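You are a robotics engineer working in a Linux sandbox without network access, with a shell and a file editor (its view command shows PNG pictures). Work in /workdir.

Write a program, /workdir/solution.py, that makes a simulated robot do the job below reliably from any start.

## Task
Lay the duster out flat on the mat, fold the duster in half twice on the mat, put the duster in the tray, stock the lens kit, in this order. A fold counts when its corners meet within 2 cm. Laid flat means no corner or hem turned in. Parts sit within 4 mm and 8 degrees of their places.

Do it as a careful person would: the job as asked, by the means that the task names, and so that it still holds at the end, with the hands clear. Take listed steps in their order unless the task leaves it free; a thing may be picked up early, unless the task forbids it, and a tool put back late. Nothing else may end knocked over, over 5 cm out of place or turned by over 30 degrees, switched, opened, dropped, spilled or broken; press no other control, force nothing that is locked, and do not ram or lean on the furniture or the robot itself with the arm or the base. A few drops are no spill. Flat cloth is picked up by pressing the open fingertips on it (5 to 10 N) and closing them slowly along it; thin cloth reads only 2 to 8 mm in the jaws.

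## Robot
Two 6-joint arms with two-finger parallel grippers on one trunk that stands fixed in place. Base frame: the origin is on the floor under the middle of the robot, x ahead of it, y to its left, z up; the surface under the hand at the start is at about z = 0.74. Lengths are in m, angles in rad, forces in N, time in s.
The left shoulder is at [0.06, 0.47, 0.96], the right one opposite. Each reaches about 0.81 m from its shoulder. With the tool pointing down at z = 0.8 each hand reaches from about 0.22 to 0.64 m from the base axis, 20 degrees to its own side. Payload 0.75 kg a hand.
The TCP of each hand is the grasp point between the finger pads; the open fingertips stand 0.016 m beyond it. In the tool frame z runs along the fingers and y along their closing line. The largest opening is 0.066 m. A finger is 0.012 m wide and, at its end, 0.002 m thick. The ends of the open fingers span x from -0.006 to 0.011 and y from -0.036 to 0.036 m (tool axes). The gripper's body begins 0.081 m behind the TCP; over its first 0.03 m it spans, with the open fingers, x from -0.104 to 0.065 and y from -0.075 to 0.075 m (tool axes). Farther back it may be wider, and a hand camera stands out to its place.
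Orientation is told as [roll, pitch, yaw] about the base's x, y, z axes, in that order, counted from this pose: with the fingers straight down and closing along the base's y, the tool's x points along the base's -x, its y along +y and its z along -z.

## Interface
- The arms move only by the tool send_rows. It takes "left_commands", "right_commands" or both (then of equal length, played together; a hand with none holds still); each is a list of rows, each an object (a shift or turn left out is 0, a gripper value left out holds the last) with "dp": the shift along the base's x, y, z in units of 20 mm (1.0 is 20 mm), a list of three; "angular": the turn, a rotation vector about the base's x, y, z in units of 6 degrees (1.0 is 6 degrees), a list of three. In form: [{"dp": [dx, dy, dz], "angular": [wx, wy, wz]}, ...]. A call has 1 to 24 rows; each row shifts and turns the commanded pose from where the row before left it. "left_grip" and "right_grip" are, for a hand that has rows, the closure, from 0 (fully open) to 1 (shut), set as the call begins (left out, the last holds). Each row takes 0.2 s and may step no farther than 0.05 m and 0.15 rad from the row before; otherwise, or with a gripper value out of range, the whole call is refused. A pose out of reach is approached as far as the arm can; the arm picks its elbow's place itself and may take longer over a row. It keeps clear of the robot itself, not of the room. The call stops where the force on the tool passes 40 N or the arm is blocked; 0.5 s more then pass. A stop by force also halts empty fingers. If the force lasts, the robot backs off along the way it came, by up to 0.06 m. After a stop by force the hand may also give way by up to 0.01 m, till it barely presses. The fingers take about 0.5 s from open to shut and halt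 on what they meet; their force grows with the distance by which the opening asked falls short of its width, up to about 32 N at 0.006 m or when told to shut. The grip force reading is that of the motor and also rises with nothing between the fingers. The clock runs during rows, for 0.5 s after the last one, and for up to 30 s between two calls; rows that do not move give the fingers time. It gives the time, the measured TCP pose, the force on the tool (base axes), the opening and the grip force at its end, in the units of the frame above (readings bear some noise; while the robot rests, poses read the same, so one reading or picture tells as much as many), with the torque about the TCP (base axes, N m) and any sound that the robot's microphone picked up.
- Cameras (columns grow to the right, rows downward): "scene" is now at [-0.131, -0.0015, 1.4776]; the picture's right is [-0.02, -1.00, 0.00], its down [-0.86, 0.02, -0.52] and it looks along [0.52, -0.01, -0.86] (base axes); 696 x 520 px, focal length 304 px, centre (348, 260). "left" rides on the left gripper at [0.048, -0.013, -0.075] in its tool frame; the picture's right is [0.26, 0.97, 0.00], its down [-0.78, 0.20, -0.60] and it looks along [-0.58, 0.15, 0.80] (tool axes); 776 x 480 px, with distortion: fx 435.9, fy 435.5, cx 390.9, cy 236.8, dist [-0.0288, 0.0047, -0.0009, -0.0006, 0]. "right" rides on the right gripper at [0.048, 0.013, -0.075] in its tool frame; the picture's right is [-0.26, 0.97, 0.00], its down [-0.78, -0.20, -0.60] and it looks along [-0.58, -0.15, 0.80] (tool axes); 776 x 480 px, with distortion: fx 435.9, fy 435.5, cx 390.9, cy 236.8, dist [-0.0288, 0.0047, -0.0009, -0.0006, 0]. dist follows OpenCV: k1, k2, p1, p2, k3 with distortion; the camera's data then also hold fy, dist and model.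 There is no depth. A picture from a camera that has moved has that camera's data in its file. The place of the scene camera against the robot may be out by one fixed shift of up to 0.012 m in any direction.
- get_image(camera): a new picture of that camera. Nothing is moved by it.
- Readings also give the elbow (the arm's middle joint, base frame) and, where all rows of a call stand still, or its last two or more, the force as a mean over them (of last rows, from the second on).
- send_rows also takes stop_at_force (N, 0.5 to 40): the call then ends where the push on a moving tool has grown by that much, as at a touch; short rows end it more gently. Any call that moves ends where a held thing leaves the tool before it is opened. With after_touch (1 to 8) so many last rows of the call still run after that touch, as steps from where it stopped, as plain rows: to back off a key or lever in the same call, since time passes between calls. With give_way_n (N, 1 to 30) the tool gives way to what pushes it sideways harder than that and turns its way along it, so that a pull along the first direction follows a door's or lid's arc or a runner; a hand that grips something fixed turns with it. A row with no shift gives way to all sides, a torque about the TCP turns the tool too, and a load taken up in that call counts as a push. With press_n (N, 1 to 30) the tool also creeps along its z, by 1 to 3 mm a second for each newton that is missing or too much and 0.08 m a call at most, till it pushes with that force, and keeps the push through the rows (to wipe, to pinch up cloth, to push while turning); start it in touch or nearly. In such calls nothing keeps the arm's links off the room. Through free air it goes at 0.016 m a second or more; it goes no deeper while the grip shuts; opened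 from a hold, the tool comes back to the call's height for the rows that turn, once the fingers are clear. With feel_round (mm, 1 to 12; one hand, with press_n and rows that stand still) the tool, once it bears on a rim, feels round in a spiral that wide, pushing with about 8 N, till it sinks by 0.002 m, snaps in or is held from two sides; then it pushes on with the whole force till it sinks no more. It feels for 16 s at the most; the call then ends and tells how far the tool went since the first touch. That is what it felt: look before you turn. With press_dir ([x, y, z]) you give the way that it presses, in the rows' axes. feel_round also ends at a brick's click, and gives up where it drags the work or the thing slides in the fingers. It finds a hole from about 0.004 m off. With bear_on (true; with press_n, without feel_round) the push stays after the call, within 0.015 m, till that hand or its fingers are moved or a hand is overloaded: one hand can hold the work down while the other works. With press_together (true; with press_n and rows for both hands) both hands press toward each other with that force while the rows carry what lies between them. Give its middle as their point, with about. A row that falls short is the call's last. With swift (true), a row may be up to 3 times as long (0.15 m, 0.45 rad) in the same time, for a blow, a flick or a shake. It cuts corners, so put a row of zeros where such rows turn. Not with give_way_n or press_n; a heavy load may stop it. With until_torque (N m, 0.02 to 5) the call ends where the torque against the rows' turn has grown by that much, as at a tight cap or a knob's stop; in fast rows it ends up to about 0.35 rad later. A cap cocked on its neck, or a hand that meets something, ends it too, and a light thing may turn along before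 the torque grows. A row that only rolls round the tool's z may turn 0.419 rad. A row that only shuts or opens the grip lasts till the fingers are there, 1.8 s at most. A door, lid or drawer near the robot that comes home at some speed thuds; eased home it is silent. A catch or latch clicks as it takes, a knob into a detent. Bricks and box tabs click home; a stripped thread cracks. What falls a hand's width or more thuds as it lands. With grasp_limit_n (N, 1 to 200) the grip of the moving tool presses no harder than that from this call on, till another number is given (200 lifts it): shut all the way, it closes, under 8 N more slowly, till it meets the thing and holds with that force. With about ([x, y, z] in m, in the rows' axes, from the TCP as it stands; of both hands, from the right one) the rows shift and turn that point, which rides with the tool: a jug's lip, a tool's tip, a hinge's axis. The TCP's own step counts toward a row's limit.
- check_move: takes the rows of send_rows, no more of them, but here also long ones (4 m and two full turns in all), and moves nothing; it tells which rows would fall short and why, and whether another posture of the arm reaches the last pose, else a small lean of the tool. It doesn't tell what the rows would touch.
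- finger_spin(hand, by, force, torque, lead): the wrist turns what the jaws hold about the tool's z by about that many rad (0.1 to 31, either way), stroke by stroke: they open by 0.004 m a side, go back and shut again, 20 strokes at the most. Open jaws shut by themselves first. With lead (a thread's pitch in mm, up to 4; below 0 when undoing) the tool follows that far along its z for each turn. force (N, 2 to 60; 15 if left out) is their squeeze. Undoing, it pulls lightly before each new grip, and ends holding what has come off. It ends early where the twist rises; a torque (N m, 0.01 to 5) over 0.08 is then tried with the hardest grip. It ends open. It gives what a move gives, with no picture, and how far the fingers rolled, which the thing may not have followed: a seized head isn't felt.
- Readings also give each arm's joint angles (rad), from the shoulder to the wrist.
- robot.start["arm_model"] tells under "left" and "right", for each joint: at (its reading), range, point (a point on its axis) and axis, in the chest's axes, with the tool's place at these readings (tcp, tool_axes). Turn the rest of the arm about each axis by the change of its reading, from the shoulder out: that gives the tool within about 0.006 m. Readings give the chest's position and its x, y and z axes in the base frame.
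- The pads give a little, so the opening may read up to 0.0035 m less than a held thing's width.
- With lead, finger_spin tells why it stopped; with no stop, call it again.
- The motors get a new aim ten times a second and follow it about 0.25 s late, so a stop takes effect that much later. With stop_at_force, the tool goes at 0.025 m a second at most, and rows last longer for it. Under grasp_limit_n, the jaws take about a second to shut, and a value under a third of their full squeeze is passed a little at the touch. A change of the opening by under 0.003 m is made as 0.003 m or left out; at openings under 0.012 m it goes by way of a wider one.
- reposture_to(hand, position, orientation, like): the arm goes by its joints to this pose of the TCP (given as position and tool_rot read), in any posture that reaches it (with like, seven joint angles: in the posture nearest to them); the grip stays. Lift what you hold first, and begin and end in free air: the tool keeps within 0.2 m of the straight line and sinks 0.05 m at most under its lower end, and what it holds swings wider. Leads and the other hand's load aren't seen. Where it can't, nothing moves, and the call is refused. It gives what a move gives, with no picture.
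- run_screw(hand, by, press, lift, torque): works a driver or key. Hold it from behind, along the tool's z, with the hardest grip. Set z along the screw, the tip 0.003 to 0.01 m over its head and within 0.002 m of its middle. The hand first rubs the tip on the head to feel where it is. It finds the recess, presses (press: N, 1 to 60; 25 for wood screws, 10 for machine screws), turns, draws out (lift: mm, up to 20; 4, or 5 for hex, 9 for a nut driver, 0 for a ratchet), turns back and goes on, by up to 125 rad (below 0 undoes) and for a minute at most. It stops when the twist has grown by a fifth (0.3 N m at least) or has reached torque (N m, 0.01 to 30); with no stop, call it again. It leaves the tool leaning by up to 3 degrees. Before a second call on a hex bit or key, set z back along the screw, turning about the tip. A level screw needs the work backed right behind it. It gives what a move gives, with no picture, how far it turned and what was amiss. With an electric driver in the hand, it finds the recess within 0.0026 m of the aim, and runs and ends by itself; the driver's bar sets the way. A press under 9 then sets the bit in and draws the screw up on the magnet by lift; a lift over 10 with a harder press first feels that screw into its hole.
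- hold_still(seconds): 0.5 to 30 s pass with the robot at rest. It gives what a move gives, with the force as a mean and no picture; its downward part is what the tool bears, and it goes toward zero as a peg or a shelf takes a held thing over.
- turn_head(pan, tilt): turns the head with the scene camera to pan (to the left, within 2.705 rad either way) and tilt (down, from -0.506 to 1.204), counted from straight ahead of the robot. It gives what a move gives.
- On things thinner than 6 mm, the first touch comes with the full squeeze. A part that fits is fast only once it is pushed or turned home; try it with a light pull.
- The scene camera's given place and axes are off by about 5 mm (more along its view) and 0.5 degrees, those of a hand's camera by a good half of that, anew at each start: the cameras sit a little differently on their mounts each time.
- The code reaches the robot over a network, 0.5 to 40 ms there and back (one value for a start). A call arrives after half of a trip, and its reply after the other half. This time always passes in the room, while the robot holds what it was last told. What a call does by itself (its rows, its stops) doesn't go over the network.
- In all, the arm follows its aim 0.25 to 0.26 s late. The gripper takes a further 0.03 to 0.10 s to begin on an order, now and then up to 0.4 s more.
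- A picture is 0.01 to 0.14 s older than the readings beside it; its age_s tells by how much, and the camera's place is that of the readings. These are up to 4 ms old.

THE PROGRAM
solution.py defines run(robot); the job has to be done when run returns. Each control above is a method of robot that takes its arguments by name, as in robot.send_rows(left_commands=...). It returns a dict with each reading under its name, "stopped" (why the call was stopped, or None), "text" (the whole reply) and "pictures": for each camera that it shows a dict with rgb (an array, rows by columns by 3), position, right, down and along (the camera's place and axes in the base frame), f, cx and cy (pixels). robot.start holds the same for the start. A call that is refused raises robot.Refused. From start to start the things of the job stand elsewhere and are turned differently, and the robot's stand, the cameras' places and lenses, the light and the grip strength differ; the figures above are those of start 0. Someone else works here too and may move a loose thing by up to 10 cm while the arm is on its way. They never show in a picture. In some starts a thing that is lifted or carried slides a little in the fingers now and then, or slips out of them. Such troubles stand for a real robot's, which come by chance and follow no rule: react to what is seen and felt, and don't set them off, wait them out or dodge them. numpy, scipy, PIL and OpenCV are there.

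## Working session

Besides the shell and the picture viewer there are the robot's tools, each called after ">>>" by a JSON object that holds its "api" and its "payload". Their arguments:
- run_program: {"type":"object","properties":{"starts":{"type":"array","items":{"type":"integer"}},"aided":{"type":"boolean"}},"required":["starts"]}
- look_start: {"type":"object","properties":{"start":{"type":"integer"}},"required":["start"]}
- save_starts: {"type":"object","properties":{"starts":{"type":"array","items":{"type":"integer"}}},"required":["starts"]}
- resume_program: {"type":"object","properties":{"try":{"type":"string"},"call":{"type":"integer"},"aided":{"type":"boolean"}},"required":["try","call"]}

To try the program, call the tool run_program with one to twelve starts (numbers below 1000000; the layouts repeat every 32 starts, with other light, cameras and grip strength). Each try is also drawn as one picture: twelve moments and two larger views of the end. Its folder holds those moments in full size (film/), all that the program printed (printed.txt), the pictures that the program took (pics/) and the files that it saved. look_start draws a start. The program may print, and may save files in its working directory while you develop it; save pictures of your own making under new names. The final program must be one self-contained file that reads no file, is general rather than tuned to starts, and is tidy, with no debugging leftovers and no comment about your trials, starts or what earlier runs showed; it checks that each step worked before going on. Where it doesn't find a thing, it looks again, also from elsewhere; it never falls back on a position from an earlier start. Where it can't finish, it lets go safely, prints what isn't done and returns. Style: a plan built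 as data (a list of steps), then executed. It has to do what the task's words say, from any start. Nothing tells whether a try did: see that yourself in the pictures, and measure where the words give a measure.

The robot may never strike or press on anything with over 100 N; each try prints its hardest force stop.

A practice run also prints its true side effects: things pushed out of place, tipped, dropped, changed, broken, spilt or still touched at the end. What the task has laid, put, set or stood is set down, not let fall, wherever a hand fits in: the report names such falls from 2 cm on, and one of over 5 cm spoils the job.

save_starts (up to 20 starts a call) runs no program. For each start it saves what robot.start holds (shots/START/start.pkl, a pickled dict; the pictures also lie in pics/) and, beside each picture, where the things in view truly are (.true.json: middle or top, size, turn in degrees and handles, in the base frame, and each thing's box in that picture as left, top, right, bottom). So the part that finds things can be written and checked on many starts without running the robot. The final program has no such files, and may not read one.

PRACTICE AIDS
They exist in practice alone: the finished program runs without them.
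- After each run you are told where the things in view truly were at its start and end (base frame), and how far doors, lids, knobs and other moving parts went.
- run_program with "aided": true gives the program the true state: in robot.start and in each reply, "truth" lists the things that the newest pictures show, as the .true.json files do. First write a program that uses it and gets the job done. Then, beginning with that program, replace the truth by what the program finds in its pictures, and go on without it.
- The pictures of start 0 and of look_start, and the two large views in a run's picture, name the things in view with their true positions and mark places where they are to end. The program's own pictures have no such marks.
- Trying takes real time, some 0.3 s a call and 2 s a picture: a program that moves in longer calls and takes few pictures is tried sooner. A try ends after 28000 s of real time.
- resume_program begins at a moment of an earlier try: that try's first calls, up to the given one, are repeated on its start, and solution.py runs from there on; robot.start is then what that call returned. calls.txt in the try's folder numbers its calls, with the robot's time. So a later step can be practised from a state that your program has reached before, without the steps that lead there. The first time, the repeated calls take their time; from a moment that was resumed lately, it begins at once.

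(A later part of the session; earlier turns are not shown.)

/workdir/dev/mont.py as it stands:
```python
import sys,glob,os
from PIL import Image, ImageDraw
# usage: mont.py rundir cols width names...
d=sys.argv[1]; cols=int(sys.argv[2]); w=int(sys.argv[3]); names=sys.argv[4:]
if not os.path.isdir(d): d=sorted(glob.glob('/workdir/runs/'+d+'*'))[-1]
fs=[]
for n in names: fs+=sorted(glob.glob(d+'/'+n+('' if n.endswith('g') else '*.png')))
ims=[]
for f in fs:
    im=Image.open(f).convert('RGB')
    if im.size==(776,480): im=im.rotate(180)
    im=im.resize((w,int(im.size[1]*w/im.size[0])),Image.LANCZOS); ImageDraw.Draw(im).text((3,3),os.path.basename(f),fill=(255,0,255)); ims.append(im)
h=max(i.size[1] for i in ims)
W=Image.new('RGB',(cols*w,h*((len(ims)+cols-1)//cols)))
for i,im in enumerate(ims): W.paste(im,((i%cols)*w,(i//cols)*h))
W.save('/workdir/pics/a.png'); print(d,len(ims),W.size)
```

```bash
cd /workdir; for s in 4 14 17; do grep -E "move|short|joint ang" runs/008_start$s/log.txt | cut -c1-250; done;  python3 dev/mont.py runs/008_start1 3 600 'pics/009' 'pics/01' 'pics/02'
```

```text
move left t 4.9 p [0.4457, 0.0439, 0.8719] err [-16.0, 1.0, 12.0] rerr [0.1, 1.4, 3.4] F [-3.9, 4.5, -1.1] w 0.066 0.1 q5 0.017
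move right t 4.9 p [0.2796, -0.1739, 0.9807] err [-0.0, -54.0, 1.0] rerr [-6.3, 0.5, -2.6] F [-1.5, -1.5, -0.3] w 0.066 0.1 q5 -0.206
left_joint angles: [0.829, 0.949, 0.0, 0.67, 0.017, 1.539, 0.07]
right_joint angles: [0.935, -0.339, 0.0, 2.498, -0.206, 0.031, 0.143]
right hand out of reach, approached as far as the arm can: row 15 (row 15: the arm can't take that pose from this posture; short by 0.006 m and 0.017 rad)
move left t 5.0 p [0.492, 0.0656, 0.8648] err [-16.0, 3.0, 5.0] rerr [0.1, 1.8, 2.8] F [-5.8, 5.1, 0.3] w 0.066 0.2 q5 0.016
move right t 5.0 p [0.2815, -0.1752, 0.9781] err [1.0, -55.0, -2.0] rerr [-6.6, 0.3, -2.8] F [-1.4, -1.3, -0.3] w 0.066 0.1 q5 -0.239
left_joint angles: [0.747, 0.984, 0.0, 0.627, 0.016, 1.485, 0.058]
right_joint angles: [0.93, -0.333, 0.0, 2.499, -0.239, 0.028, 0.171]
right hand out of reach, approached as far as the arm can: row 16 (row 16: the arm can't take that pose from this posture; short by 0.011 m and 0.017 rad)
move left t 6.0 p [0.4742, 0.0399, 0.8713] err [-17.0, 2.0, 11.0] rerr [-0.0, 2.1, 2.3] F [-4.2, 4.8, -0.6] w 0.066 0.2 q5 0.023
move right t 6.0 p [0.2765, -0.17, 0.9825] err [-4.0, -50.0, 3.0] rerr [-6.2, -0.2, -1.8] F [-0.8, -2.1, -0.7] w 0.066 0.0 q5 -0.433
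left_joint angles: [0.796, 0.972, 0.0, 0.63, 0.023, 1.461, 0.049]
right_joint angles: [0.951, -0.339, 0.0, 2.496, -0.433, 0.028, 0.363]
right hand out of reach, approached as far as the arm can: row 18 (row 18: the arm can't take that pose from this posture; short by 0.009 m and 0.017 rad)
runs/008_start1 9 (1800, 1344)
```

View /workdir/pics/a.png

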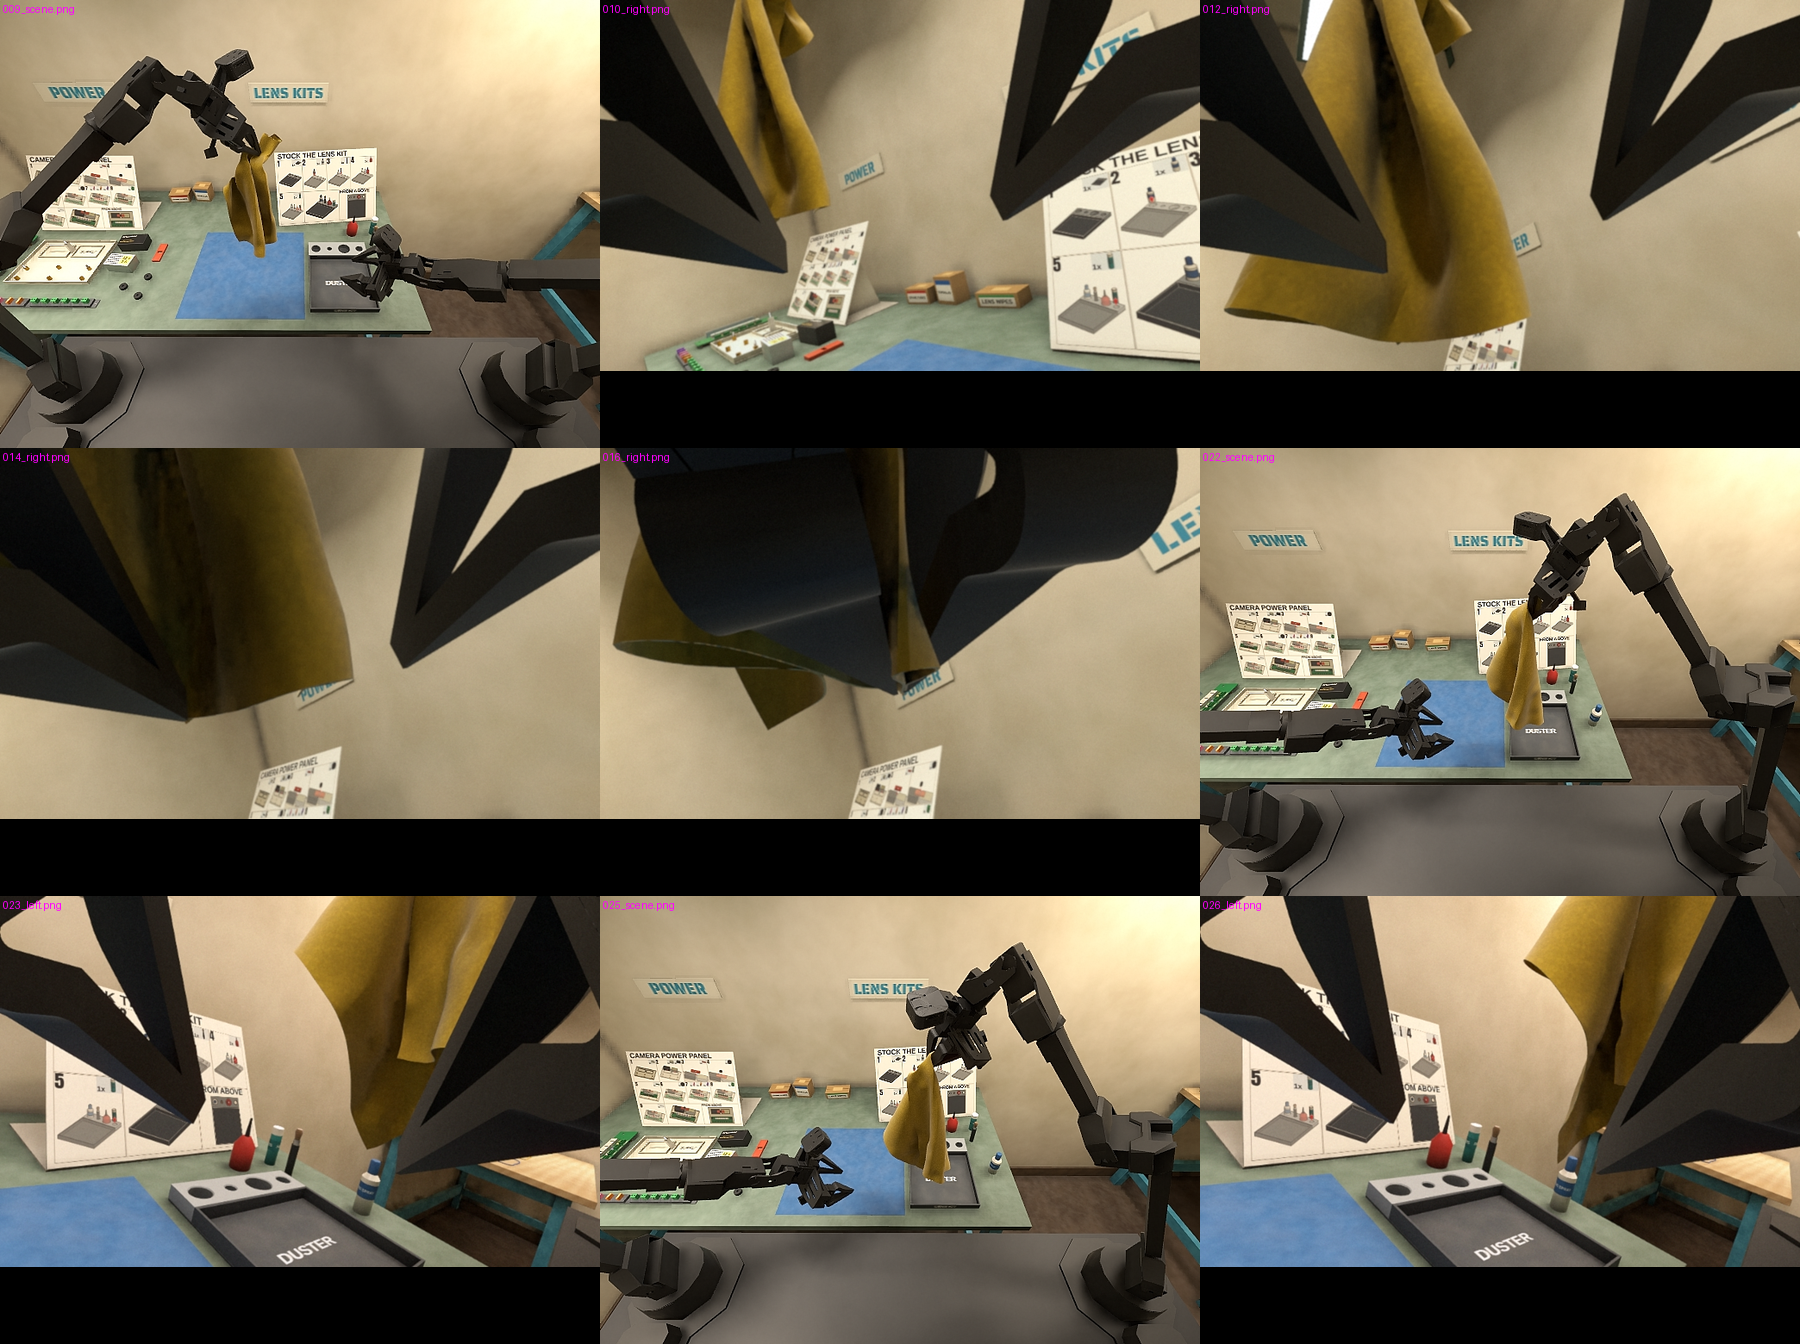

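```bash
cd /workdir && cat > dev/vis1.py <<'EOF'
TABLE=0.741
def project(c,P):
    d=np.asarray(P,float)-c['position']; z=d@c['along']; x=d@c['right']/z; y=d@c['down']/z
    if 'dist' in c:
        k1,k2,p1,p2,k3=c['dist']; r2=np.minimum(x*x+y*y,3); k=1+r2*(k1+r2*(k2+r2*k3))
        x,y=x*k+2*p1*x*y+p2*(r2+2*x*x), y*k+p1*(r2+2*y*y)+2*p2*x*y
    uv=np.stack([c['f']*x+c['cx'],c.get('fy',c['f'])*y+c['cy']],-1)
    return np.where((z>1e-3)[...,None],uv,-1e4)
def rays(c,uv):
    uv=np.asarray(uv,float); K=np.array([[c['f'],0,c['cx']],[0,c.get('fy',c['f']),c['cy']],[0,0,1]])
    n=cv2.undistortPoints(uv.reshape(-1,1,2),K,np.asarray(c.get('dist',np.zeros(5)),float)).reshape(uv.shape)
    return n[...,:1]*c['right']+n[...,1:]*c['down']+c['along']
def hit(c,uv,z=TABLE):
    d=rays(c,uv); return c['position']+d*((z-c['position'][2])/d[...,2:])
def topview(c,centre,half,res,z=TABLE):
    """up is +x, left is +y"""
    n=int(round(2*half/res)); a=half-(np.arange(n)+0.5)*res
    P=np.stack(np.broadcast_arrays(centre[0]+a[:,None],centre[1]+a[None,:],z),-1)
    uv=project(c,P).astype(np.float32)-0.5
    return cv2.remap(c['rgb'],uv[...,0],uv[...,1],cv2.INTER_CUBIC)
def yellow(rgb):
    h=cv2.cvtColor(cv2.GaussianBlur(rgb,(0,0),0.8),cv2.COLOR_RGB2HSV).astype(int)
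    return ((h[...,0]>=14)&(h[...,0]<=34)&(h[...,1]>115)&(h[...,2]>45)).astype(np.uint8)
def blue(rgb):
    h=cv2.cvtColor(cv2.GaussianBlur(rgb,(0,0),0.8),cv2.COLOR_RGB2HSV).astype(int)
    return ((h[...,0]>=98)&(h[...,0]<=122)&(h[...,1]>60)&(h[...,2]>50)).astype(np.uint8)
def biggest(m):
    n,l,st,_=cv2.connectedComponentsWithStats(m)
    return (l==1+np.argmax(st[1:,4])).astype(np.uint8) if n>1 else m
EOF
cat > /tmp/t.py <<'EOF'
import os; os.chdir('/tmp')
exec(open('/workdir/dev/lib1.py').read()); exec(open('/workdir/dev/vis1.py').read())
ims=[]
for i in range(32):
    s=pickle.load(open(f'/workdir/shots/{i}/start.pkl','rb'))
    T={}
    for c in ['scene','left','right']:
        for t in json.load(open(f'/workdir/shots/{i}/pics/000_{c}.true.json'))['things']: T[t['name']+('_top' if 'top' in t else '')]=t
    if 'mat_top' not in T: continue
    m=np.array(T['mat_top']['top'])
    row=[]
    for cam in ('scene','left'):
        c=s['pictures'][cam]
        v=topview(c,m,0.28,0.002)
        b=biggest(blue(v)); y=biggest(yellow(v))
        cv2.drawContours(v,cv2.findContours(y,0,1)[0],-1,(255,0,0),1)
        cv2.rectangle(v,(40,45),(239,234),(255,255,255),1)
        row.append(v)
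        if cam=='scene':
            (cx,cy),wh,a=cv2.minAreaRect(cv2.findNonZero(b))
            print(i,'err x,y mm',round((139.5-cy)*2),round((139.5-cx)*2),np.round(np.array(wh)*2),round(a,1), 'hsv cloth',np.median(cv2.cvtColor(v,cv2.COLOR_RGB2HSV)[y>0],0),'mat',np.median(cv2.cvtColor(v,cv2.COLOR_RGB2HSV)[b>0],0))
    ims.append(np.hstack(row))
W=np.vstack([np.hstack(ims[k*3:k*3+3]) for k in range(4)])
cv2.imwrite('/workdir/pics/a.png',W[...,::-1])
EOF
python3 /tmp/t.py
```

```text
0 err x,y mm -6 0 [378. 398.] 90.0 hsv cloth [ 22. 179. 175.] mat [107. 129. 163.]
1 err x,y mm 2 -3 [382. 400.] 90.0 hsv cloth [ 22. 169. 247.] mat [105. 108. 181.]
2 err x,y mm -1 -4 [384. 402.] 90.0 hsv cloth [ 23. 174. 208.] mat [106. 122. 155.]
3 err x,y mm -14 -1 [374. 400.] 90.0 hsv cloth [ 21. 183. 239.] mat [106. 108. 174.]
4 err x,y mm -13 -9 [380. 400.] 90.0 hsv cloth [ 23. 180. 208.] mat [106. 126. 167.]
5 err x,y mm 16 -7 [400. 383.] 0.6 hsv cloth [ 21. 187. 250.] mat [106. 103. 183.]
7 err x,y mm 9 -3 [388. 404.] 90.0 hsv cloth [ 23. 174. 252.] mat [106. 120. 202.]
8 err x,y mm -8 1 [405. 380.] 0.4 hsv cloth [ 22. 181. 215.] mat [106. 119. 167.]
9 err x,y mm 6 10 [382. 405.] 89.5 hsv cloth [ 22. 172. 230.] mat [106. 115. 175.]
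10 err x,y mm 2 2 [382. 402.] 90.0 hsv cloth [ 22. 175. 226.] mat [107. 118. 182.]
11 err x,y mm 15 0 [404. 386.] 0.5 hsv cloth [ 22. 176. 238.] mat [105. 107. 169.]
12 err x,y mm 16 10 [394. 410.] 90.0 hsv cloth [ 22. 179. 223.] mat [106. 119. 193.]
13 err x,y mm -19 0 [376. 398.] 90.0 hsv cloth [ 22. 188. 202.] mat [105. 117. 158.]
14 err x,y mm 8 3 [386. 400.] 90.0 hsv cloth [ 21. 187. 245.] mat [106. 101. 179.]
15 err x,y mm -6 -11 [378. 396.] 90.0 hsv cloth [ 23. 183. 215.] mat [106. 120. 165.]
16 err x,y mm -10 -10 [374. 394.] 90.0 hsv cloth [ 22. 180. 238.] mat [106. 113. 174.]
18 err x,y mm 5 -1 [384. 400.] 90.0 hsv cloth [ 22. 183. 203.] mat [105. 118. 173.]
19 err x,y mm 6 -2 [386. 402.] 90.0 hsv cloth [ 21. 184. 227.] mat [106. 111. 169.]
20 err x,y mm 3 11 [388. 404.] 90.0 hsv cloth [ 21. 189. 178.] mat [106. 119. 165.]
21 err x,y mm 2 1 [382. 400.] 90.0 hsv cloth [ 22. 185. 199.] mat [105. 113. 150.]
22 err x,y mm 2 -6 [404. 386.] 0.4 hsv cloth [ 23. 180. 196.] mat [107. 133. 168.]
23 err x,y mm -11 11 [404. 382.] 0.3 hsv cloth [ 23. 171. 226.] mat [107. 129. 191.]
24 err x,y mm 4 -18 [382. 402.] 90.0 hsv cloth [ 22. 180. 202.] mat [106. 122. 181.]
25 err x,y mm -3 1 [376. 392.] 90.0 hsv cloth [ 22. 180. 201.] mat [106. 120. 153.]
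26 err x,y mm 3 9 [376. 396.] 90.0 hsv cloth [ 21. 191. 228.] mat [106. 107. 160.]
27 err x,y mm -2 -21 [400. 382.] 0.0 hsv cloth [ 22. 182. 196.] mat [107. 126. 175.]
29 err x,y mm 17 -13 [392. 404.] 90.0 hsv cloth [ 24. 184. 221.] mat [105. 122. 164.]
30 err x,y mm -4 -1 [382. 400.] 90.0 hsv cloth [ 22. 181. 229.] mat [106. 118. 179.]
```

View /workdir/pics/a.png

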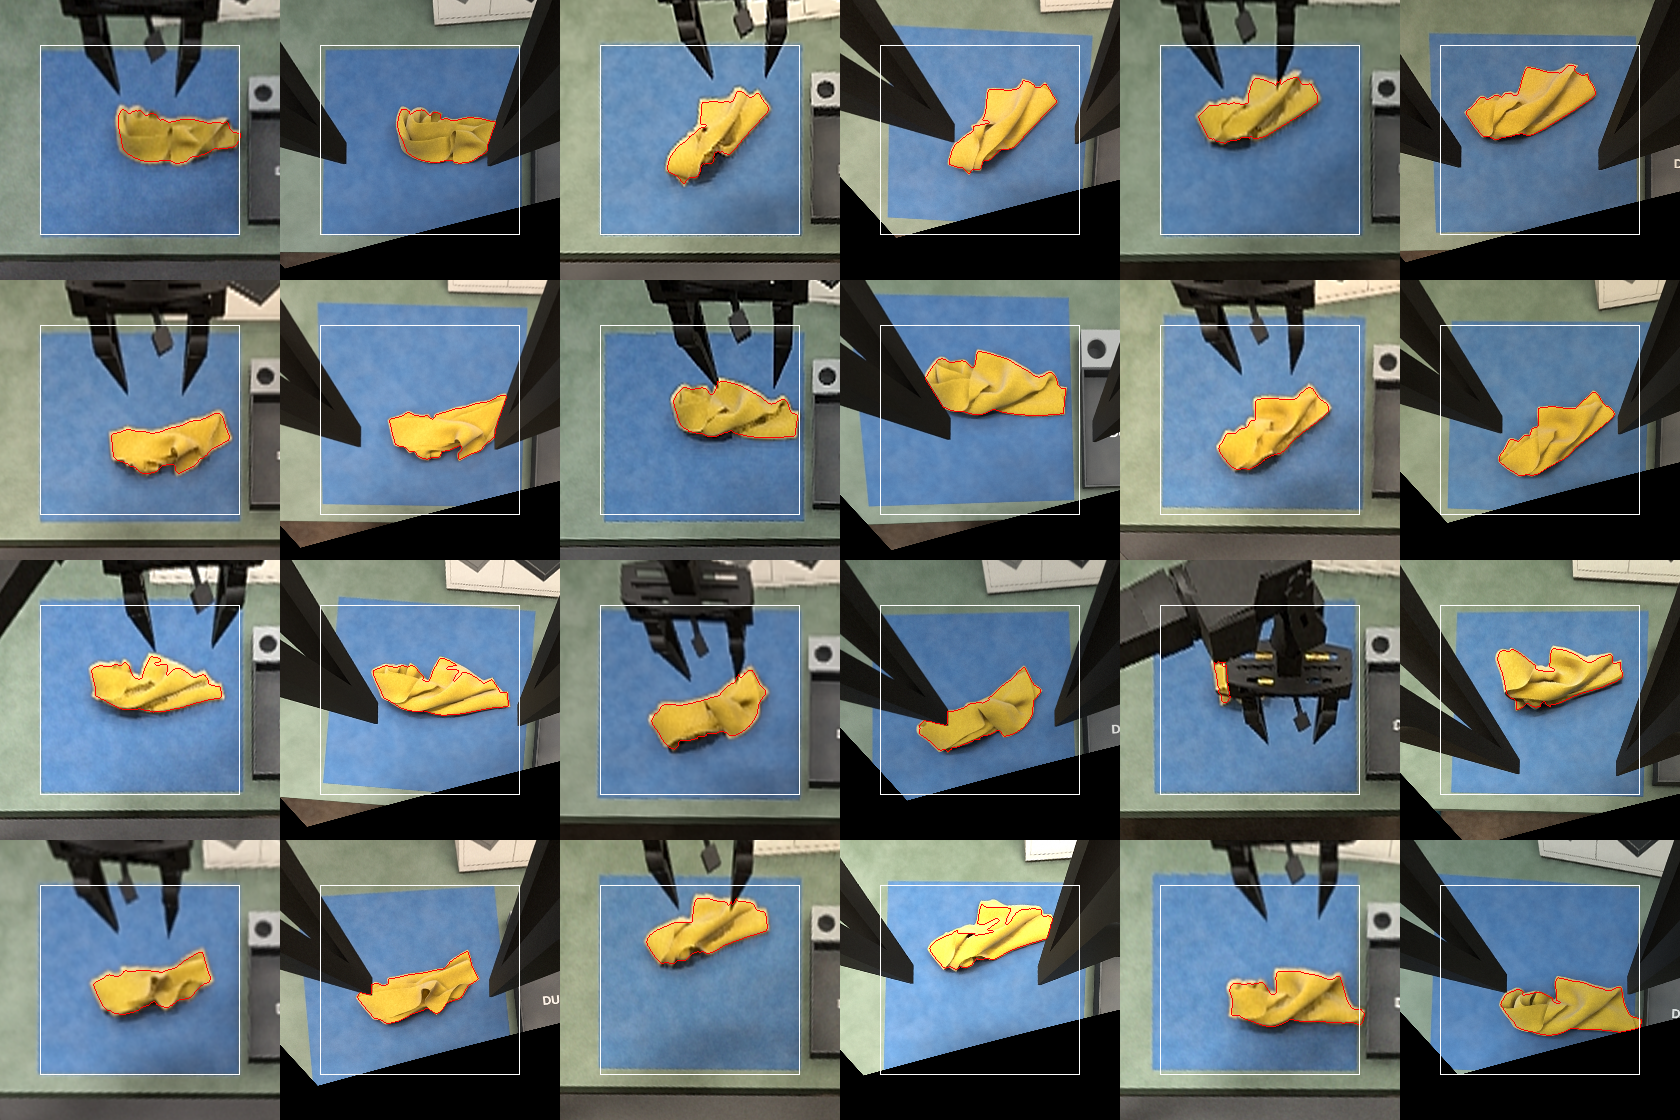

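```bash
cd /workdir && cat > dev/lib2.py <<'EOF'
import time, pickle, json
import numpy as np, cv2
from scipy.spatial.transform import Rotation as Rot
T0=time.time()
_log=open('log.txt','w')
def log(*a):
    print(*[np.round(x,3).tolist() if isinstance(x,np.ndarray) else (round(x,3) if isinstance(x,float) else x) for x in a],file=_log,flush=True)
R0=np.diag([-1.,1,-1])
SH={'left':np.array([0.06,0.47,0.96]),'right':np.array([0.06,-0.47,0.96])}
UP=np.array([0,0,1.])
norm=np.linalg.norm
def unit(v): return np.asarray(v)/norm(v)
def heading(v): return np.degrees(np.arctan2(v[1],v[0]))
def toward(a): return np.array([np.cos(np.radians(a)),np.sin(np.radians(a))])
def wrap(a): return (a+180)%360-180
def at(p,z): return np.array([p[0],p[1],z],float)
def rpy2R(r): return Rot.from_euler('xyz',r).as_matrix()@R0
def azim(h,p): return heading(np.array(p[:2])-SH[h][:2])
def rot(yaw,tilt): return Rot.from_euler('ZY',[yaw,-tilt],degrees=True).as_matrix()@R0
def joints(h,p,R):
    w=np.asarray(p)-0.2*R[:,2]-SH[h]; r=np.hypot(w[0],w[1]); d=norm(w); a,b=0.3059,0.3
    if d>a+b or d<0.05: return None
    e=np.pi-np.arccos((a*a+b*b-d*d)/(2*a*b)); s=np.arctan2(r,w[2])-np.arccos((a*a+d*d-b*b)/(2*a*d))
    o=np.array([w[0]/r,w[1]/r,0]); l=np.cross(UP,o); f=o*np.sin(s+e)+UP*np.cos(s+e); n=np.cross(l,f)
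    z=R[:,2]; ax=unit(np.cross(f,z))
    return np.array([np.arctan2(w[1],w[0]),s-0.1974,e+0.1974,np.arctan2(l@z,n@z),np.arccos(f@z),np.arctan2(np.cross(ax,R[:,1])@z,ax@R[:,1])])
def reachable(h,p,yaw,tilt):
    q=joints(h,p,rot(yaw,tilt))
    return q is not None and abs(q[0])<1.7 and q[1]<1.18 and 0.55<q[2]<2.65 and abs(q[3])<1.5 and 0.22<q[4]<2.05 and abs(q[5])<2.85
def fit_tilt(h,p,yaw,t,most=75):
    for d in range(0,120):
        for u in (t+d,t-d):
            if abs(u)<=most and reachable(h,p,yaw,u): return u
class Bot:
    def __init__(s,robot):
        s.r=robot; s.last=robot.start; s.cp={}; s.cR={}; s.ts={}
        for h in SH: s.sync(h)
    def sync(s,h):
        s.cp[h]=s.p(h); s.cR[h]=R=s.R(h); yaw=heading(R[:,1])-90
        s.ts[h]=np.array([wrap(yaw),np.degrees(np.arctan2(R[:2,2]@toward(yaw),-R[2,2]))])
    def p(s,h): return np.array(s.last[h+'_position'])
    def R(s,h): return rpy2R(s.last[h+'_tool_rot'])
    def show(s,tag,hs):
        L=s.last
        for h in hs:
            log(tag,h,'t',L['time'],'p',s.p(h),s.ts[h].round(),'err',np.round((s.p(h)-s.cp[h])*1000),'rerr',np.round(np.degrees(Rot.from_matrix(s.R(h)@s.cR[h].T).as_rotvec()),1),'F',L[h+'_contact_force'],'w',L[h+'_width'],L[h+'_grip_force'])
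        if L['stopped']: log('    ',L['stopped'][:90])
    def move(s,step=0.04,rstep=0.13,grip={},hold=0,**kw):
        """each hand: a waypoint (p,yaw,tilt) or a list of them"""
        T={h:kw.pop(h) for h in list(kw) if h in SH}
        T={h:(v if isinstance(v,list) else [v]) for h,v in T.items()}
        rows={h:[] for h in T}; p0={h:s.cp[h].copy() for h in T}
        for k in range(max(len(v) for v in T.values())):
            seg={}; N=1
            for h,v in T.items():
                a=np.r_[s.cp[h],s.ts[h]]; w=v[k] if k<len(v) else None
                b=a.copy()
                if w is not None:
                    if w[0] is not None: b[:3]=w[0]
                    for i in (1,2):
                        if len(w)>i and w[i] is not None: b[2+i]=w[i]
                    t=fit_tilt(h,b[:3],b[3],b[4])
                    if t is None: raise RuntimeError(f'unreachable {h} {b}')
                    b[4]=t
                off=Rot.from_matrix(s.cR[h]@rot(*a[3:]).T).as_rotvec()
                us=np.linspace(0,1,13); P=a+us[:,None]*(b-a)
                for c in P[1:-1]:
                    t=fit_tilt(h,c[:3],c[3],c[4])
                    if t is not None: c[4]=t
                def f(u,P=P,off=off):
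                    c=np.array([np.interp(u,us,x) for x in P.T]); return c[:3],Rot.from_rotvec(off*(1-u)).as_matrix()@rot(*c[3:])
                seg[h]=(f,b)
                Rs=[f(u)[1] for u in us]
                ang=12*max(Rot.from_matrix(y@x.T).magnitude() for x,y in zip(Rs,Rs[1:]))
                N=max(N,int(np.ceil(norm(b[:3]-a[:3])/step-1e-6)),int(np.ceil(ang/rstep)))
            for h,(f,b) in seg.items():
                for i in range(1,N+1):
                    p,R=f(i/N)
                    rows[h].append({'dp':list((p-s.cp[h])/0.02),'angular':list(np.degrees(Rot.from_matrix(R@s.cR[h].T).as_rotvec())/6)})
                    s.cp[h],s.cR[h]=p,R
                s.ts[h]=b[3:]
        for h in T: rows[h]+=[{'dp':[0,0,0]}]*hold
        for i in range(0,len(rows[h]),24):
            a={h+'_commands':rows[h][i:i+24] for h in T}
            a.update({h+'_grip':g for h,g in grip.items()})
            s.last=s.r.send_rows(**a,**kw)
            bad=s.last['stopped'] or 'short' in s.last['text']
            if bad: break
        if bad and 'row\'s line' in (s.last['stopped'] or ''):
            for h in T:
                if norm(s.cp[h]-p0[h])>1e-6:
                    u=unit(s.cp[h]-p0[h]); s.cp[h]=p0[h]+u*((s.p(h)-p0[h])@u)
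        elif bad and 'measured one' in (s.last['stopped'] or ''):
            for h in T: s.sync(h)
        elif bad:
            s.show('move',T); log(s.last['text']); raise RuntimeError('short')
        s.show('move',T)
        return s.last
    def pic(s,cam,tag=''):
        o=s.r.get_image(camera=cam); s.tr=s.truth(o,cam+tag)
        return o['pictures'][cam]
    def truth(s,o=None,tag=''):
        o=o or s.last
        for t in o.get('truth',[]):
            if t['name']=='duster':
                log('   duster',tag,t['own_corners'],t['lies_open'],t['top_z'],'rt',round(time.time()-T0)); return t
EOF
python3 - <<'EOF'
s=open('/workdir/dev/vis1.py').read()
a=s.index('def yellow'); b=s.index('def blue')
s=s[:a]+'''def yellow(rgb):
    r,g,b=cv2.split(cv2.GaussianBlur(rgb,(0,0),0.8).astype(np.float32))
    return ((r-b>0.30*r)&(r>g)&(g>0.62*r)&(g-b>0.2*r)&(r>50)).astype(np.uint8)
'''+s[b:]
open('/workdir/dev/vis1.py','w').write(s)
EOF
cat > dev/e4.py <<'EOF'
PARK={'left':([0.25,0.42,1.05],-10,10),'right':([0.25,-0.33,1.05],30,10)}
class Job:
    def __init__(s,robot):
        s.b=b=Bot(robot); s.n=0
        b.move(**PARK,grip={'left':0,'right':0})
        b.last=robot.turn_head(pan=0.22,tilt=0.9)
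        o=robot.get_image(camera='scene'); c=o['pictures']['scene']
        s.mat=np.array([t for t in o['truth'] if t['name']=='mat'][0]['top'])[:2]
        (cx,cy),_,_=cv2.minAreaRect(cv2.findNonZero(biggest(blue(topview(c,s.mat,0.3,0.002)))))
        s.off=np.array([149.5-cy,149.5-cx,0])*0.002
    def look(s,tag):
        c=s.b.pic('scene',tag); c['position']=c['position']-s.off
        s.v=v=topview(c,s.mat,0.3,0.0015); s.m=m=biggest(cv2.morphologyEx(yellow(v),cv2.MORPH_OPEN,np.ones((3,3))))
        k=max(cv2.findContours(m,0,1)[0],key=len)[:,0,::-1]
        s.n+=1; s.tag=tag
        for i,p in enumerate(s.b.tr['own_corners'] if s.b.tr else []):
            q=s.px(hit(c,project(c,np.array(p)))); cv2.circle(v,q,2,(255,0,0),-1); cv2.putText(v,str(i),q,0,0.5,(255,0,0))
        cv2.putText(v,f"{tag} {s.b.tr['lies_open'] if s.b.tr else ''} A={m.sum()*0.0015**2:.4f}",(2,12),0,0.45,(255,255,255)); s.mark()
        return s.mat+0.3-(k+0.5)*0.0015
    def px(s,p): return tuple(int(x) for x in ((s.mat+0.3-p[:2])/0.0015)[::-1])
    def mark(s,*P):
        for p in P: cv2.drawMarker(s.v,s.px(p),(255,0,255),0,8)
        cv2.imwrite(f'v{s.n:02d}.png',s.v[...,::-1])
    def yaw_for(s,h,p,inward):
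        opts=[]
        for y in (inward,inward+180):
            for d in range(-60,61,10):
                yy=azim(h,p)+wrap(y+d-azim(h,p)); t=fit_tilt(h,at(p,0.74),yy,0,50)
                if t is not None and reachable(h,at(p,0.74),yy,t) and abs(yy-azim(h,p))<110: opts.append((abs(d)+0.3*abs(t)+0.1*abs(yy-azim(h,p)),yy,t))
        return min(opts)[1:]
    def pinch(s,opening=0.04,**G):
        b=s.b; G={h:(p,*s.yaw_for(h,p,a)) for h,(p,a) in G.items()}
        G={h:(p-0.016*np.sin(np.radians(t))*toward(y),y,t) for h,(p,y,t) in G.items()}
        b.move(**{h:[(at(b.cp[h],max(b.cp[h][2],0.86)),),(at(p,0.86),y,t),(at(p,0.775),y,t)] for h,(p,y,t) in G.items()},grip={h:1-opening/0.066 for h in G})
        b.move(**{h:(b.cp[h]+at(p,0)-at(b.p(h),0),) for h,(p,y,t) in G.items()})
        b.move(**{h:(at(b.cp[h],0.741),) for h in G},step=0.008)
        b.move(**{h:None for h in G},hold=2,grip={h:1 for h in G})
    def drag(s,T,d,ln):
        b=s.b; y=azim('left',T)
        b.move(left=[(b.cp['left']+0.1*UP,),(at(T,1.20),y,30)],hold=2)
        b.pic('scene','hang')
        b.move(left=[(at(T,0.74+ln),),(at(T+d*0.17,0.74+ln*0.62),),(at(T+d*(ln+0.0),0.80),azim('left',T+d*ln),10)],step=0.025)
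def tip(K,d):
    p=K[np.argmax(K@d)]; near=K[norm(K-p,axis=1)<0.04]; u=unit(near.mean(0)-p)
    return p+0.016*u,heading(u)
def run(robot):
    j=Job(robot); b=j.b
    K=j.look('start'); m=K.mean(0); d=unit(K[np.argmin(K[:,1])]-m)
    g=tip(K,d); j.mark(g[0]); j.pinch(left=g)
    d=unit([1,1]); T=j.mat+[-0.15,-0.15]
    j.drag(T,d,0.36)
    b.move(left=None,grip={'left':0}); b.move(left=[(b.cp['left']+0.1*UP,),PARK['left']])
    K=j.look('drag1'); g=tip(K,-d); j.mark(g[0]); j.pinch(left=g)
    j.drag(T,d,0.40)
    K=j.look('drag2'); A=b.p('left')
    n=np.array([d[1],-d[0]]); side=(K-A[:2])@n; far=norm(K-A[:2],axis=1)
    S=K[(far>0.2)&(far<0.34)]; side=(S-A[:2])@n; axis=(K[np.argmax(far)]-A[:2])@n*0.7
    sg=1 if side.max()-axis>axis-side.min() else -1
    g=tip(S,unit(sg*n-0.25*d)); j.mark(g[0]); j.pinch(right=g)
    w=norm(b.p('left')-b.p('right')); log('span',w)
    yc=j.mat[1]-0.03
    def both(x,z,w=w): return dict(left=(np.array([x,yc+w/2,z]),azim('left',[x,yc+w/2]),15),right=(np.array([x,yc-w/2,z]),azim('right',[x,yc-w/2]),15))
    def path(*ws): return {h:[both(*w)[h] for w in ws] for h in SH}
    b.move(left=(b.cp['left']+0.12*UP,),right=(b.cp['right']+0.16*UP,))
    b.move(**path((0.40,1.0,w*0.85),(0.33,1.12)),hold=3); b.pic('scene','hang2')
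    x0=j.mat[0]-0.19
    b.move(**path((x0,1.05),(x0+0.12,0.93),(x0+0.28,0.82)),step=0.025)
    b.move(left=None,right=None,grip={'left':0,'right':0})
    b.move(**{h:[(b.cp[h]+0.12*UP,),PARK[h]] for h in SH})
    j.look('away')
EOF
cat dev/lib2.py dev/vis1.py dev/e4.py > solution.py
cat > /tmp/t.py <<'EOF'
import os; os.chdir('/tmp')
exec(open('/workdir/dev/lib2.py').read())
s=pickle.load(open(f'/workdir/shots/0/start.pkl','rb'))
for h in SH: print(joints(h,s[h+'_position'],rpy2R(s[h+'_tool_rot'])).round(3),s[h+'_joint angles'])
print(joints('right',[0.3308, -0.2206, 1.0004],rpy2R([-0.005, -0.34, 0.175])).round(3),[0.862, -0.115, 0.0, 1.943, -0.25, 1.065, 0.782])
EOF
python3 /tmp/t.py
```

```text
[-1.083  0.482  0.89   0.     1.791 -1.08 ] [1.082, 0.483, 0.0, 0.888, 0.0, 1.791, 1.079]
[0.407 0.135 1.546 0.003 1.48  0.405] [0.407, 0.138, 0.0, 1.543, 0.002, 1.48, 0.403]
[ 0.861 -0.117  1.944 -0.249  1.064  0.781] [0.862, -0.115, 0.0, 1.943, -0.25, 1.065, 0.782]
```

>>> {"api": "run_program", "payload": {"starts": [1,4,14,17,0,12], "aided": true}}

```text
start 1: the program ran to its end; ended at 64 s after 34 calls; force stops 0; side effects: none; picture: runs/009_start1/film.png
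truly, at the start (base frame, m): duster middle [0.448, 0.166, 0.763], its own corners [[0.369, 0.222, 0.741], [0.459, 0.182, 0.742], [0.532, 0.06, 0.741], [0.54, 0.192, 0.742]], 20% lying open; mat top [0.463, 0.189, 0.741], turned -90.0 degrees; tray top [0.403, -0.136, 0.744], turned -90.0 degrees; lens spray bottle middle [0.439, -0.324, 0.788], turned 95.0 degrees; lens brush middle [0.584, -0.278, 0.79], turned -62.0 degrees; air blower middle [0.647, -0.208, 0.79], turned 89.0 degrees; swab tube middle [0.651, -0.292, 0.78], turned 47.0 degrees; tray middle [0.435, -0.136, 0.752], turned -90.0 degrees
truly, at the end (base frame, m): duster middle [0.493, 0.138, 0.744], its own corners [[0.551, 0.333, 0.766], [0.447, 0.058, 0.743], [0.424, -0.025, 0.741], [0.329, 0.225, 0.741]], 66% lying open; mat top [0.463, 0.189, 0.741], turned -90.0 degrees; tray top [0.403, -0.136, 0.744], turned -90.0 degrees; lens spray bottle middle [0.439, -0.324, 0.788], turned 95.0 degrees; lens brush middle [0.584, -0.278, 0.79], turned -62.0 degrees; air blower middle [0.647, -0.208, 0.79], turned 89.0 degrees; swab tube middle [0.651, -0.292, 0.78], turned 47.0 degrees; thumb nut middle [0.348, 0.534, 0.747], turned -90.0 degrees; thumb nut middle [0.423, 0.534, 0.747], turned -90.0 degrees; thumb nut middle [0.383, 0.599, 0.747], turned -90.0 degrees; screw terminal middle [0.323, 0.684, 0.756], turned -90.0 degrees; tray middle [0.435, -0.136, 0.752], turned -90.0 degrees; screw terminal middle [0.323, 0.716, 0.756], turned -90.0 degrees; supply module middle [0.473, 0.644, 0.761], turned -95.0 degrees; clamp bar middle [0.538, 0.539, 0.744], turned 0.0 degrees

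start 4: the program crashed; ended at 30 s after 16 calls; force stops 0; side effects: none; picture: runs/009_start4/film.png
truly, at the start (base frame, m): duster middle [0.477, 0.146, 0.76], its own corners [[0.47, 0.228, 0.741], [0.515, 0.163, 0.741], [0.456, 0.003, 0.743], [0.536, 0.152, 0.742]], 21% lying open; mat top [0.463, 0.189, 0.741], turned -90.0 degrees; tray top [0.403, -0.136, 0.744], turned -90.0 degrees; lens spray bottle middle [0.651, -0.227, 0.788], turned -163.0 degrees; lens brush middle [0.651, -0.314, 0.79], turned -60.0 degrees; air blower middle [0.402, -0.309, 0.79], turned -78.0 degrees; swab tube middle [0.541, -0.339, 0.78], turned -107.0 degrees; tray middle [0.435, -0.136, 0.752], turned -90.0 degrees
truly, at the end (base frame, m): duster middle [0.476, 0.145, 0.759], its own corners [[0.47, 0.228, 0.741], [0.515, 0.163, 0.741], [0.458, 0.002, 0.743], [0.538, 0.146, 0.742]], 20% lying open; mat top [0.463, 0.189, 0.741], turned -90.0 degrees; tray top [0.403, -0.136, 0.744], turned -90.0 degrees; lens spray bottle middle [0.651, -0.227, 0.788], turned -163.0 degrees; lens brush middle [0.651, -0.314, 0.79], turned -60.0 degrees; air blower middle [0.402, -0.309, 0.79], turned -78.0 degrees; swab tube middle [0.541, -0.339, 0.78], turned -107.0 degrees; tray middle [0.435, -0.136, 0.752], turned -90.0 degrees; leaflet middle [0.802, -0.095, 0.873], turned -95.0 degrees
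Traceback (most recent call last):
  File "solution.py", line 188, in run
    K=j.look('drag1'); g=tip(K,-d); j.mark(g[0]); j.pinch(left=g)
                                                  ~~~~~~~^^^^^^^^
  File "solution.py", line 171, in pinch
    b.move(**{h:(at(b.cp[h],0.741),) for h in G},step=0.008)
    ~~~~~~^^^^^^^^^^^^^^^^^^^^^^^^^^^^^^^^^^^^^^^^^^^^^^^^^^
  File "solution.py", line 63, in move
    if t is None: raise RuntimeError(f'unreachable {h} {b}')
                  ^^^^^^^^^^^^^^^^^^^^^^^^^^^^^^^^^^^^^^^^^^
RuntimeError: unreachable left [4.48490429e-01 1.48335530e-02 7.41000000e-01 2.83992760e+01
 1.00000000e+01]

start 14: the program crashed; ended at 42 s after 23 calls; force stops 1, the hardest at 44 N; side effects: lens cloth is still touched; picture: runs/009_start14/film.png
truly, at the start (base frame, m): duster middle [0.509, 0.165, 0.761], its own corners [[0.508, 0.244, 0.741], [0.549, 0.175, 0.741], [0.508, 0.023, 0.741], [0.456, 0.162, 0.742]], 20% lying open; mat top [0.463, 0.189, 0.741], turned -90.0 degrees; tray top [0.403, -0.136, 0.744], turned -90.0 degrees; lens spray bottle middle [0.441, -0.347, 0.788], turned 104.0 degrees; lens brush middle [0.614, -0.277, 0.79], turned -124.0 degrees; air blower middle [0.531, -0.345, 0.79], turned -158.0 degrees; swab tube middle [0.404, -0.297, 0.78], turned -96.0 degrees; tray middle [0.435, -0.136, 0.752], turned -90.0 degrees
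truly, at the end (base frame, m): duster middle [0.481, 0.17, 0.755], its own corners [[0.582, 0.317, 0.792], [0.41, 0.162, 0.741], [0.3, 0.091, 0.742], [0.49, 0.132, 0.743]], 33% lying open; mat top [0.463, 0.189, 0.741], turned -90.0 degrees; tray top [0.403, -0.136, 0.744], turned -90.0 degrees; lens spray bottle middle [0.441, -0.347, 0.788], turned 104.0 degrees; lens brush middle [0.614, -0.277, 0.79], turned -124.0 degrees; air blower middle [0.531, -0.345, 0.79], turned -158.0 degrees; swab tube middle [0.404, -0.297, 0.78], turned -96.0 degrees; clamp bar middle [0.538, 0.539, 0.744], turned 0.0 degrees; thumb nut middle [0.423, 0.534, 0.747], turned -90.0 degrees; lens wipe carton middle [0.883, 0.299, 0.757], turned -87.0 degrees; ferrule carton middle [0.888, 0.459, 0.777], turned -95.0 degrees; backup battery middle [0.573, 0.644, 0.761], turned -86.0 degrees; thumb nut middle [0.348, 0.534, 0.747], turned -90.0 degrees; supply module middle [0.473, 0.644, 0.761], turned -95.0 degrees; thumb nut middle [0.383, 0.599, 0.747], turned -90.0 degrees; spare fuse carton middle [0.883, 0.569, 0.762], turned -86.0 degrees
Traceback (most recent call last):
  File "solution.py", line 194, in run
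    g=tip(S,unit(sg*n-0.25*d)); j.mark(g[0]); j.pinch(right=g)
                                              ~~~~~~~^^^^^^^^^
  File "solution.py", line 167, in pinch
    b=s.b; G={h:(p,*s.yaw_for(h,p,a)) for h,(p,a) in G.items()}
                    ~~~~~~~~~^^^^^^^
  File "solution.py", line 165, in yaw_for
    return min(opts)[1:]
           ~~~^^^^^^
ValueError: min() iterable argument is empty

start 17: the program crashed; ended at 4 s after 3 calls; force stops 0; side effects: none; picture: runs/009_start17/film.png
truly, at the start (base frame, m): duster middle [0.429, 0.106, 0.763], its own corners [[0.381, 0.177, 0.741], [0.452, 0.125, 0.743], [0.518, 0.008, 0.741], [0.396, 0.082, 0.794]], 17% lying open; tray top [0.403, -0.236, 0.744], turned -90.0 degrees; lens spray bottle middle [0.599, -0.444, 0.788], turned -29.0 degrees; lens brush middle [0.63, -0.372, 0.79], turned -103.0 degrees; air blower middle [0.359, -0.412, 0.79], turned -36.0 degrees; swab tube middle [0.623, -0.248, 0.78], turned -29.0 degrees
truly, at the end (base frame, m): duster middle [0.429, 0.106, 0.763], its own corners [[0.381, 0.177, 0.741], [0.452, 0.125, 0.743], [0.518, 0.008, 0.741], [0.396, 0.082, 0.794]], 17% lying open; tray top [0.403, -0.236, 0.744], turned -90.0 degrees; lens spray bottle middle [0.599, -0.444, 0.788], turned -29.0 degrees; lens brush middle [0.63, -0.372, 0.79], turned -103.0 degrees; air blower middle [0.359, -0.412, 0.79], turned -36.0 degrees; swab tube middle [0.623, -0.248, 0.78], turned -29.0 degrees; thumb nut middle [0.348, 0.434, 0.747], turned -90.0 degrees; thumb nut middle [0.383, 0.499, 0.747], turned -90.0 degrees; screw terminal middle [0.323, 0.584, 0.756], turned -90.0 degrees; thumb nut middle [0.423, 0.434, 0.747], turned -90.0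 degrees; screw terminal middle [0.323, 0.616, 0.756], turned -90.0 degrees; tray middle [0.435, -0.236, 0.752], turned -90.0 degrees; supply module middle [0.473, 0.544, 0.761], turned -95.0 degrees; clamp bar middle [0.538, 0.439, 0.744], turned 0.0 degrees
Traceback (most recent call last):
  File "solution.py", line 182, in run
    j=Job(robot); b=j.b
  File "solution.py", line 143, in __init__
    s.mat=np.array([t for t in o['truth'] if t['name']=='mat'][0]['top'])[:2]
                   ~~~~~~~~~~~~~~~~~~~~~~~~~~~~~~~~~~~~~~~~~~~^^^
IndexError: list index out of range

start 0: the program ran to its end; ended at 70 s after 34 calls; force stops 0; side effects: none; picture: runs/009_start0/film.png
truly, at the start (base frame, m): duster middle [0.465, 0.035, 0.756], its own corners [[0.46, 0.122, 0.741], [0.512, 0.048, 0.754], [0.449, -0.105, 0.743], [0.418, 0.025, 0.745]], 19% lying open; mat top [0.463, 0.089, 0.741], turned -90.0 degrees; tray top [0.403, -0.236, 0.744], turned -90.0 degrees; lens spray bottle middle [0.498, -0.416, 0.788], turned -163.0 degrees; lens brush middle [0.546, -0.381, 0.79], turned -57.0 degrees; air blower middle [0.737, -0.421, 0.79], turned 53.0 degrees; swab tube middle [0.309, -0.417, 0.78], turned 154.0 degrees; tray middle [0.435, -0.236, 0.752], turned -90.0 degrees
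truly, at the end (base frame, m): duster middle [0.476, 0.045, 0.746], its own corners [[0.544, 0.219, 0.777], [0.485, -0.072, 0.742], [0.344, -0.104, 0.744], [0.386, 0.159, 0.753]], 65% lying open; mat top [0.463, 0.089, 0.741], turned -90.0 degrees; tray top [0.403, -0.236, 0.744], turned -90.0 degrees; lens spray bottle middle [0.498, -0.416, 0.788], turned -163.0 degrees; lens brush middle [0.546, -0.381, 0.79], turned -57.0 degrees; air blower middle [0.737, -0.421, 0.79], turned 53.0 degrees; swab tube middle [0.309, -0.417, 0.78], turned 154.0 degrees; thumb nut middle [0.348, 0.434, 0.747], turned -90.0 degrees; thumb nut middle [0.383, 0.499, 0.747], turned -90.0 degrees; screw terminal middle [0.323, 0.584, 0.756], turned -90.0 degrees; thumb nut middle [0.423, 0.434, 0.747], turned -90.0 degrees; screw terminal middle [0.323, 0.616, 0.756], turned -90.0 degrees; tray middle [0.435, -0.236, 0.752], turned -90.0 degrees; supply module middle [0.473, 0.544, 0.761], turned -95.0 degrees; clamp bar middle [0.538, 0.439, 0.744], turned 0.0 degrees

start 12: the program crashed; ended at 48 s after 25 calls; force stops 0; side effects: lens cloth is still touched; picture: runs/009_start12/film.png
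truly, at the start (base frame, m): duster middle [0.391, 0.083, 0.762], its own corners [[0.373, 0.175, 0.741], [0.422, 0.103, 0.742], [0.36, -0.069, 0.741], [0.452, 0.092, 0.741]], 22% lying open; mat top [0.463, 0.139, 0.741], turned -90.0 degrees; tray top [0.403, -0.186, 0.744], turned -90.0 degrees; lens spray bottle middle [0.618, -0.238, 0.788], turned -127.0 degrees; lens brush middle [0.716, -0.339, 0.79], turned -85.0 degrees; air blower middle [0.48, -0.356, 0.79], turned 139.0 degrees; swab tube middle [0.376, -0.4, 0.78], turned -12.0 degrees; tray middle [0.435, -0.186, 0.752], turned -90.0 degrees
truly, at the end (base frame, m): duster middle [0.468, 0.131, 0.756], its own corners [[0.624, 0.241, 0.762], [0.456, 0.146, 0.741], [0.334, -0.012, 0.741], [0.414, 0.057, 0.752]], 33% lying open; mat top [0.463, 0.139, 0.741], turned -90.0 degrees; tray top [0.403, -0.186, 0.744], turned -90.0 degrees; lens spray bottle middle [0.618, -0.238, 0.788], turned -127.0 degrees; lens brush middle [0.716, -0.339, 0.79], turned -85.0 degrees; air blower middle [0.48, -0.356, 0.79], turned 139.0 degrees; swab tube middle [0.376, -0.4, 0.78], turned -12.0 degrees; tray middle [0.435, -0.186, 0.752], turned -90.0 degrees; clamp bar middle [0.538, 0.489, 0.744], turned 0.0 degrees; thumb nut middle [0.423, 0.484, 0.747], turned -90.0 degrees; lens wipe carton middle [0.883, 0.249, 0.757], turned -87.0 degrees; leaflet middle [0.772, -0.079, 0.873], turned -96.0 degrees; backup battery middle [0.573, 0.594, 0.761], turned -86.0 degrees; thumb nut middle [0.348, 0.484, 0.747], turned -90.0 degrees; ferrule carton middle [0.888, 0.409, 0.777], turned -95.0 degrees; supply module middle [0.473, 0.594, 0.761], turned -95.0 degrees
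Traceback (most recent call last):
  File "solution.py", line 194, in run
    g=tip(S,unit(sg*n-0.25*d)); j.mark(g[0]); j.pinch(right=g)
                                              ~~~~~~~^^^^^^^^^
  File "solution.py", line 171, in pinch
    b.move(**{h:(at(b.cp[h],0.741),) for h in G},step=0.008)
    ~~~~~~^^^^^^^^^^^^^^^^^^^^^^^^^^^^^^^^^^^^^^^^^^^^^^^^^^
  File "solution.py", line 63, in move
    if t is None: raise RuntimeError(f'unreachable {h} {b}')
                  ^^^^^^^^^^^^^^^^^^^^^^^^^^^^^^^^^^^^^^^^^^
RuntimeError: unreachable right [4.85369006e-01 4.41347741e-02 7.41000000e-01 9.18065507e+01
 4.40000000e+01]
```

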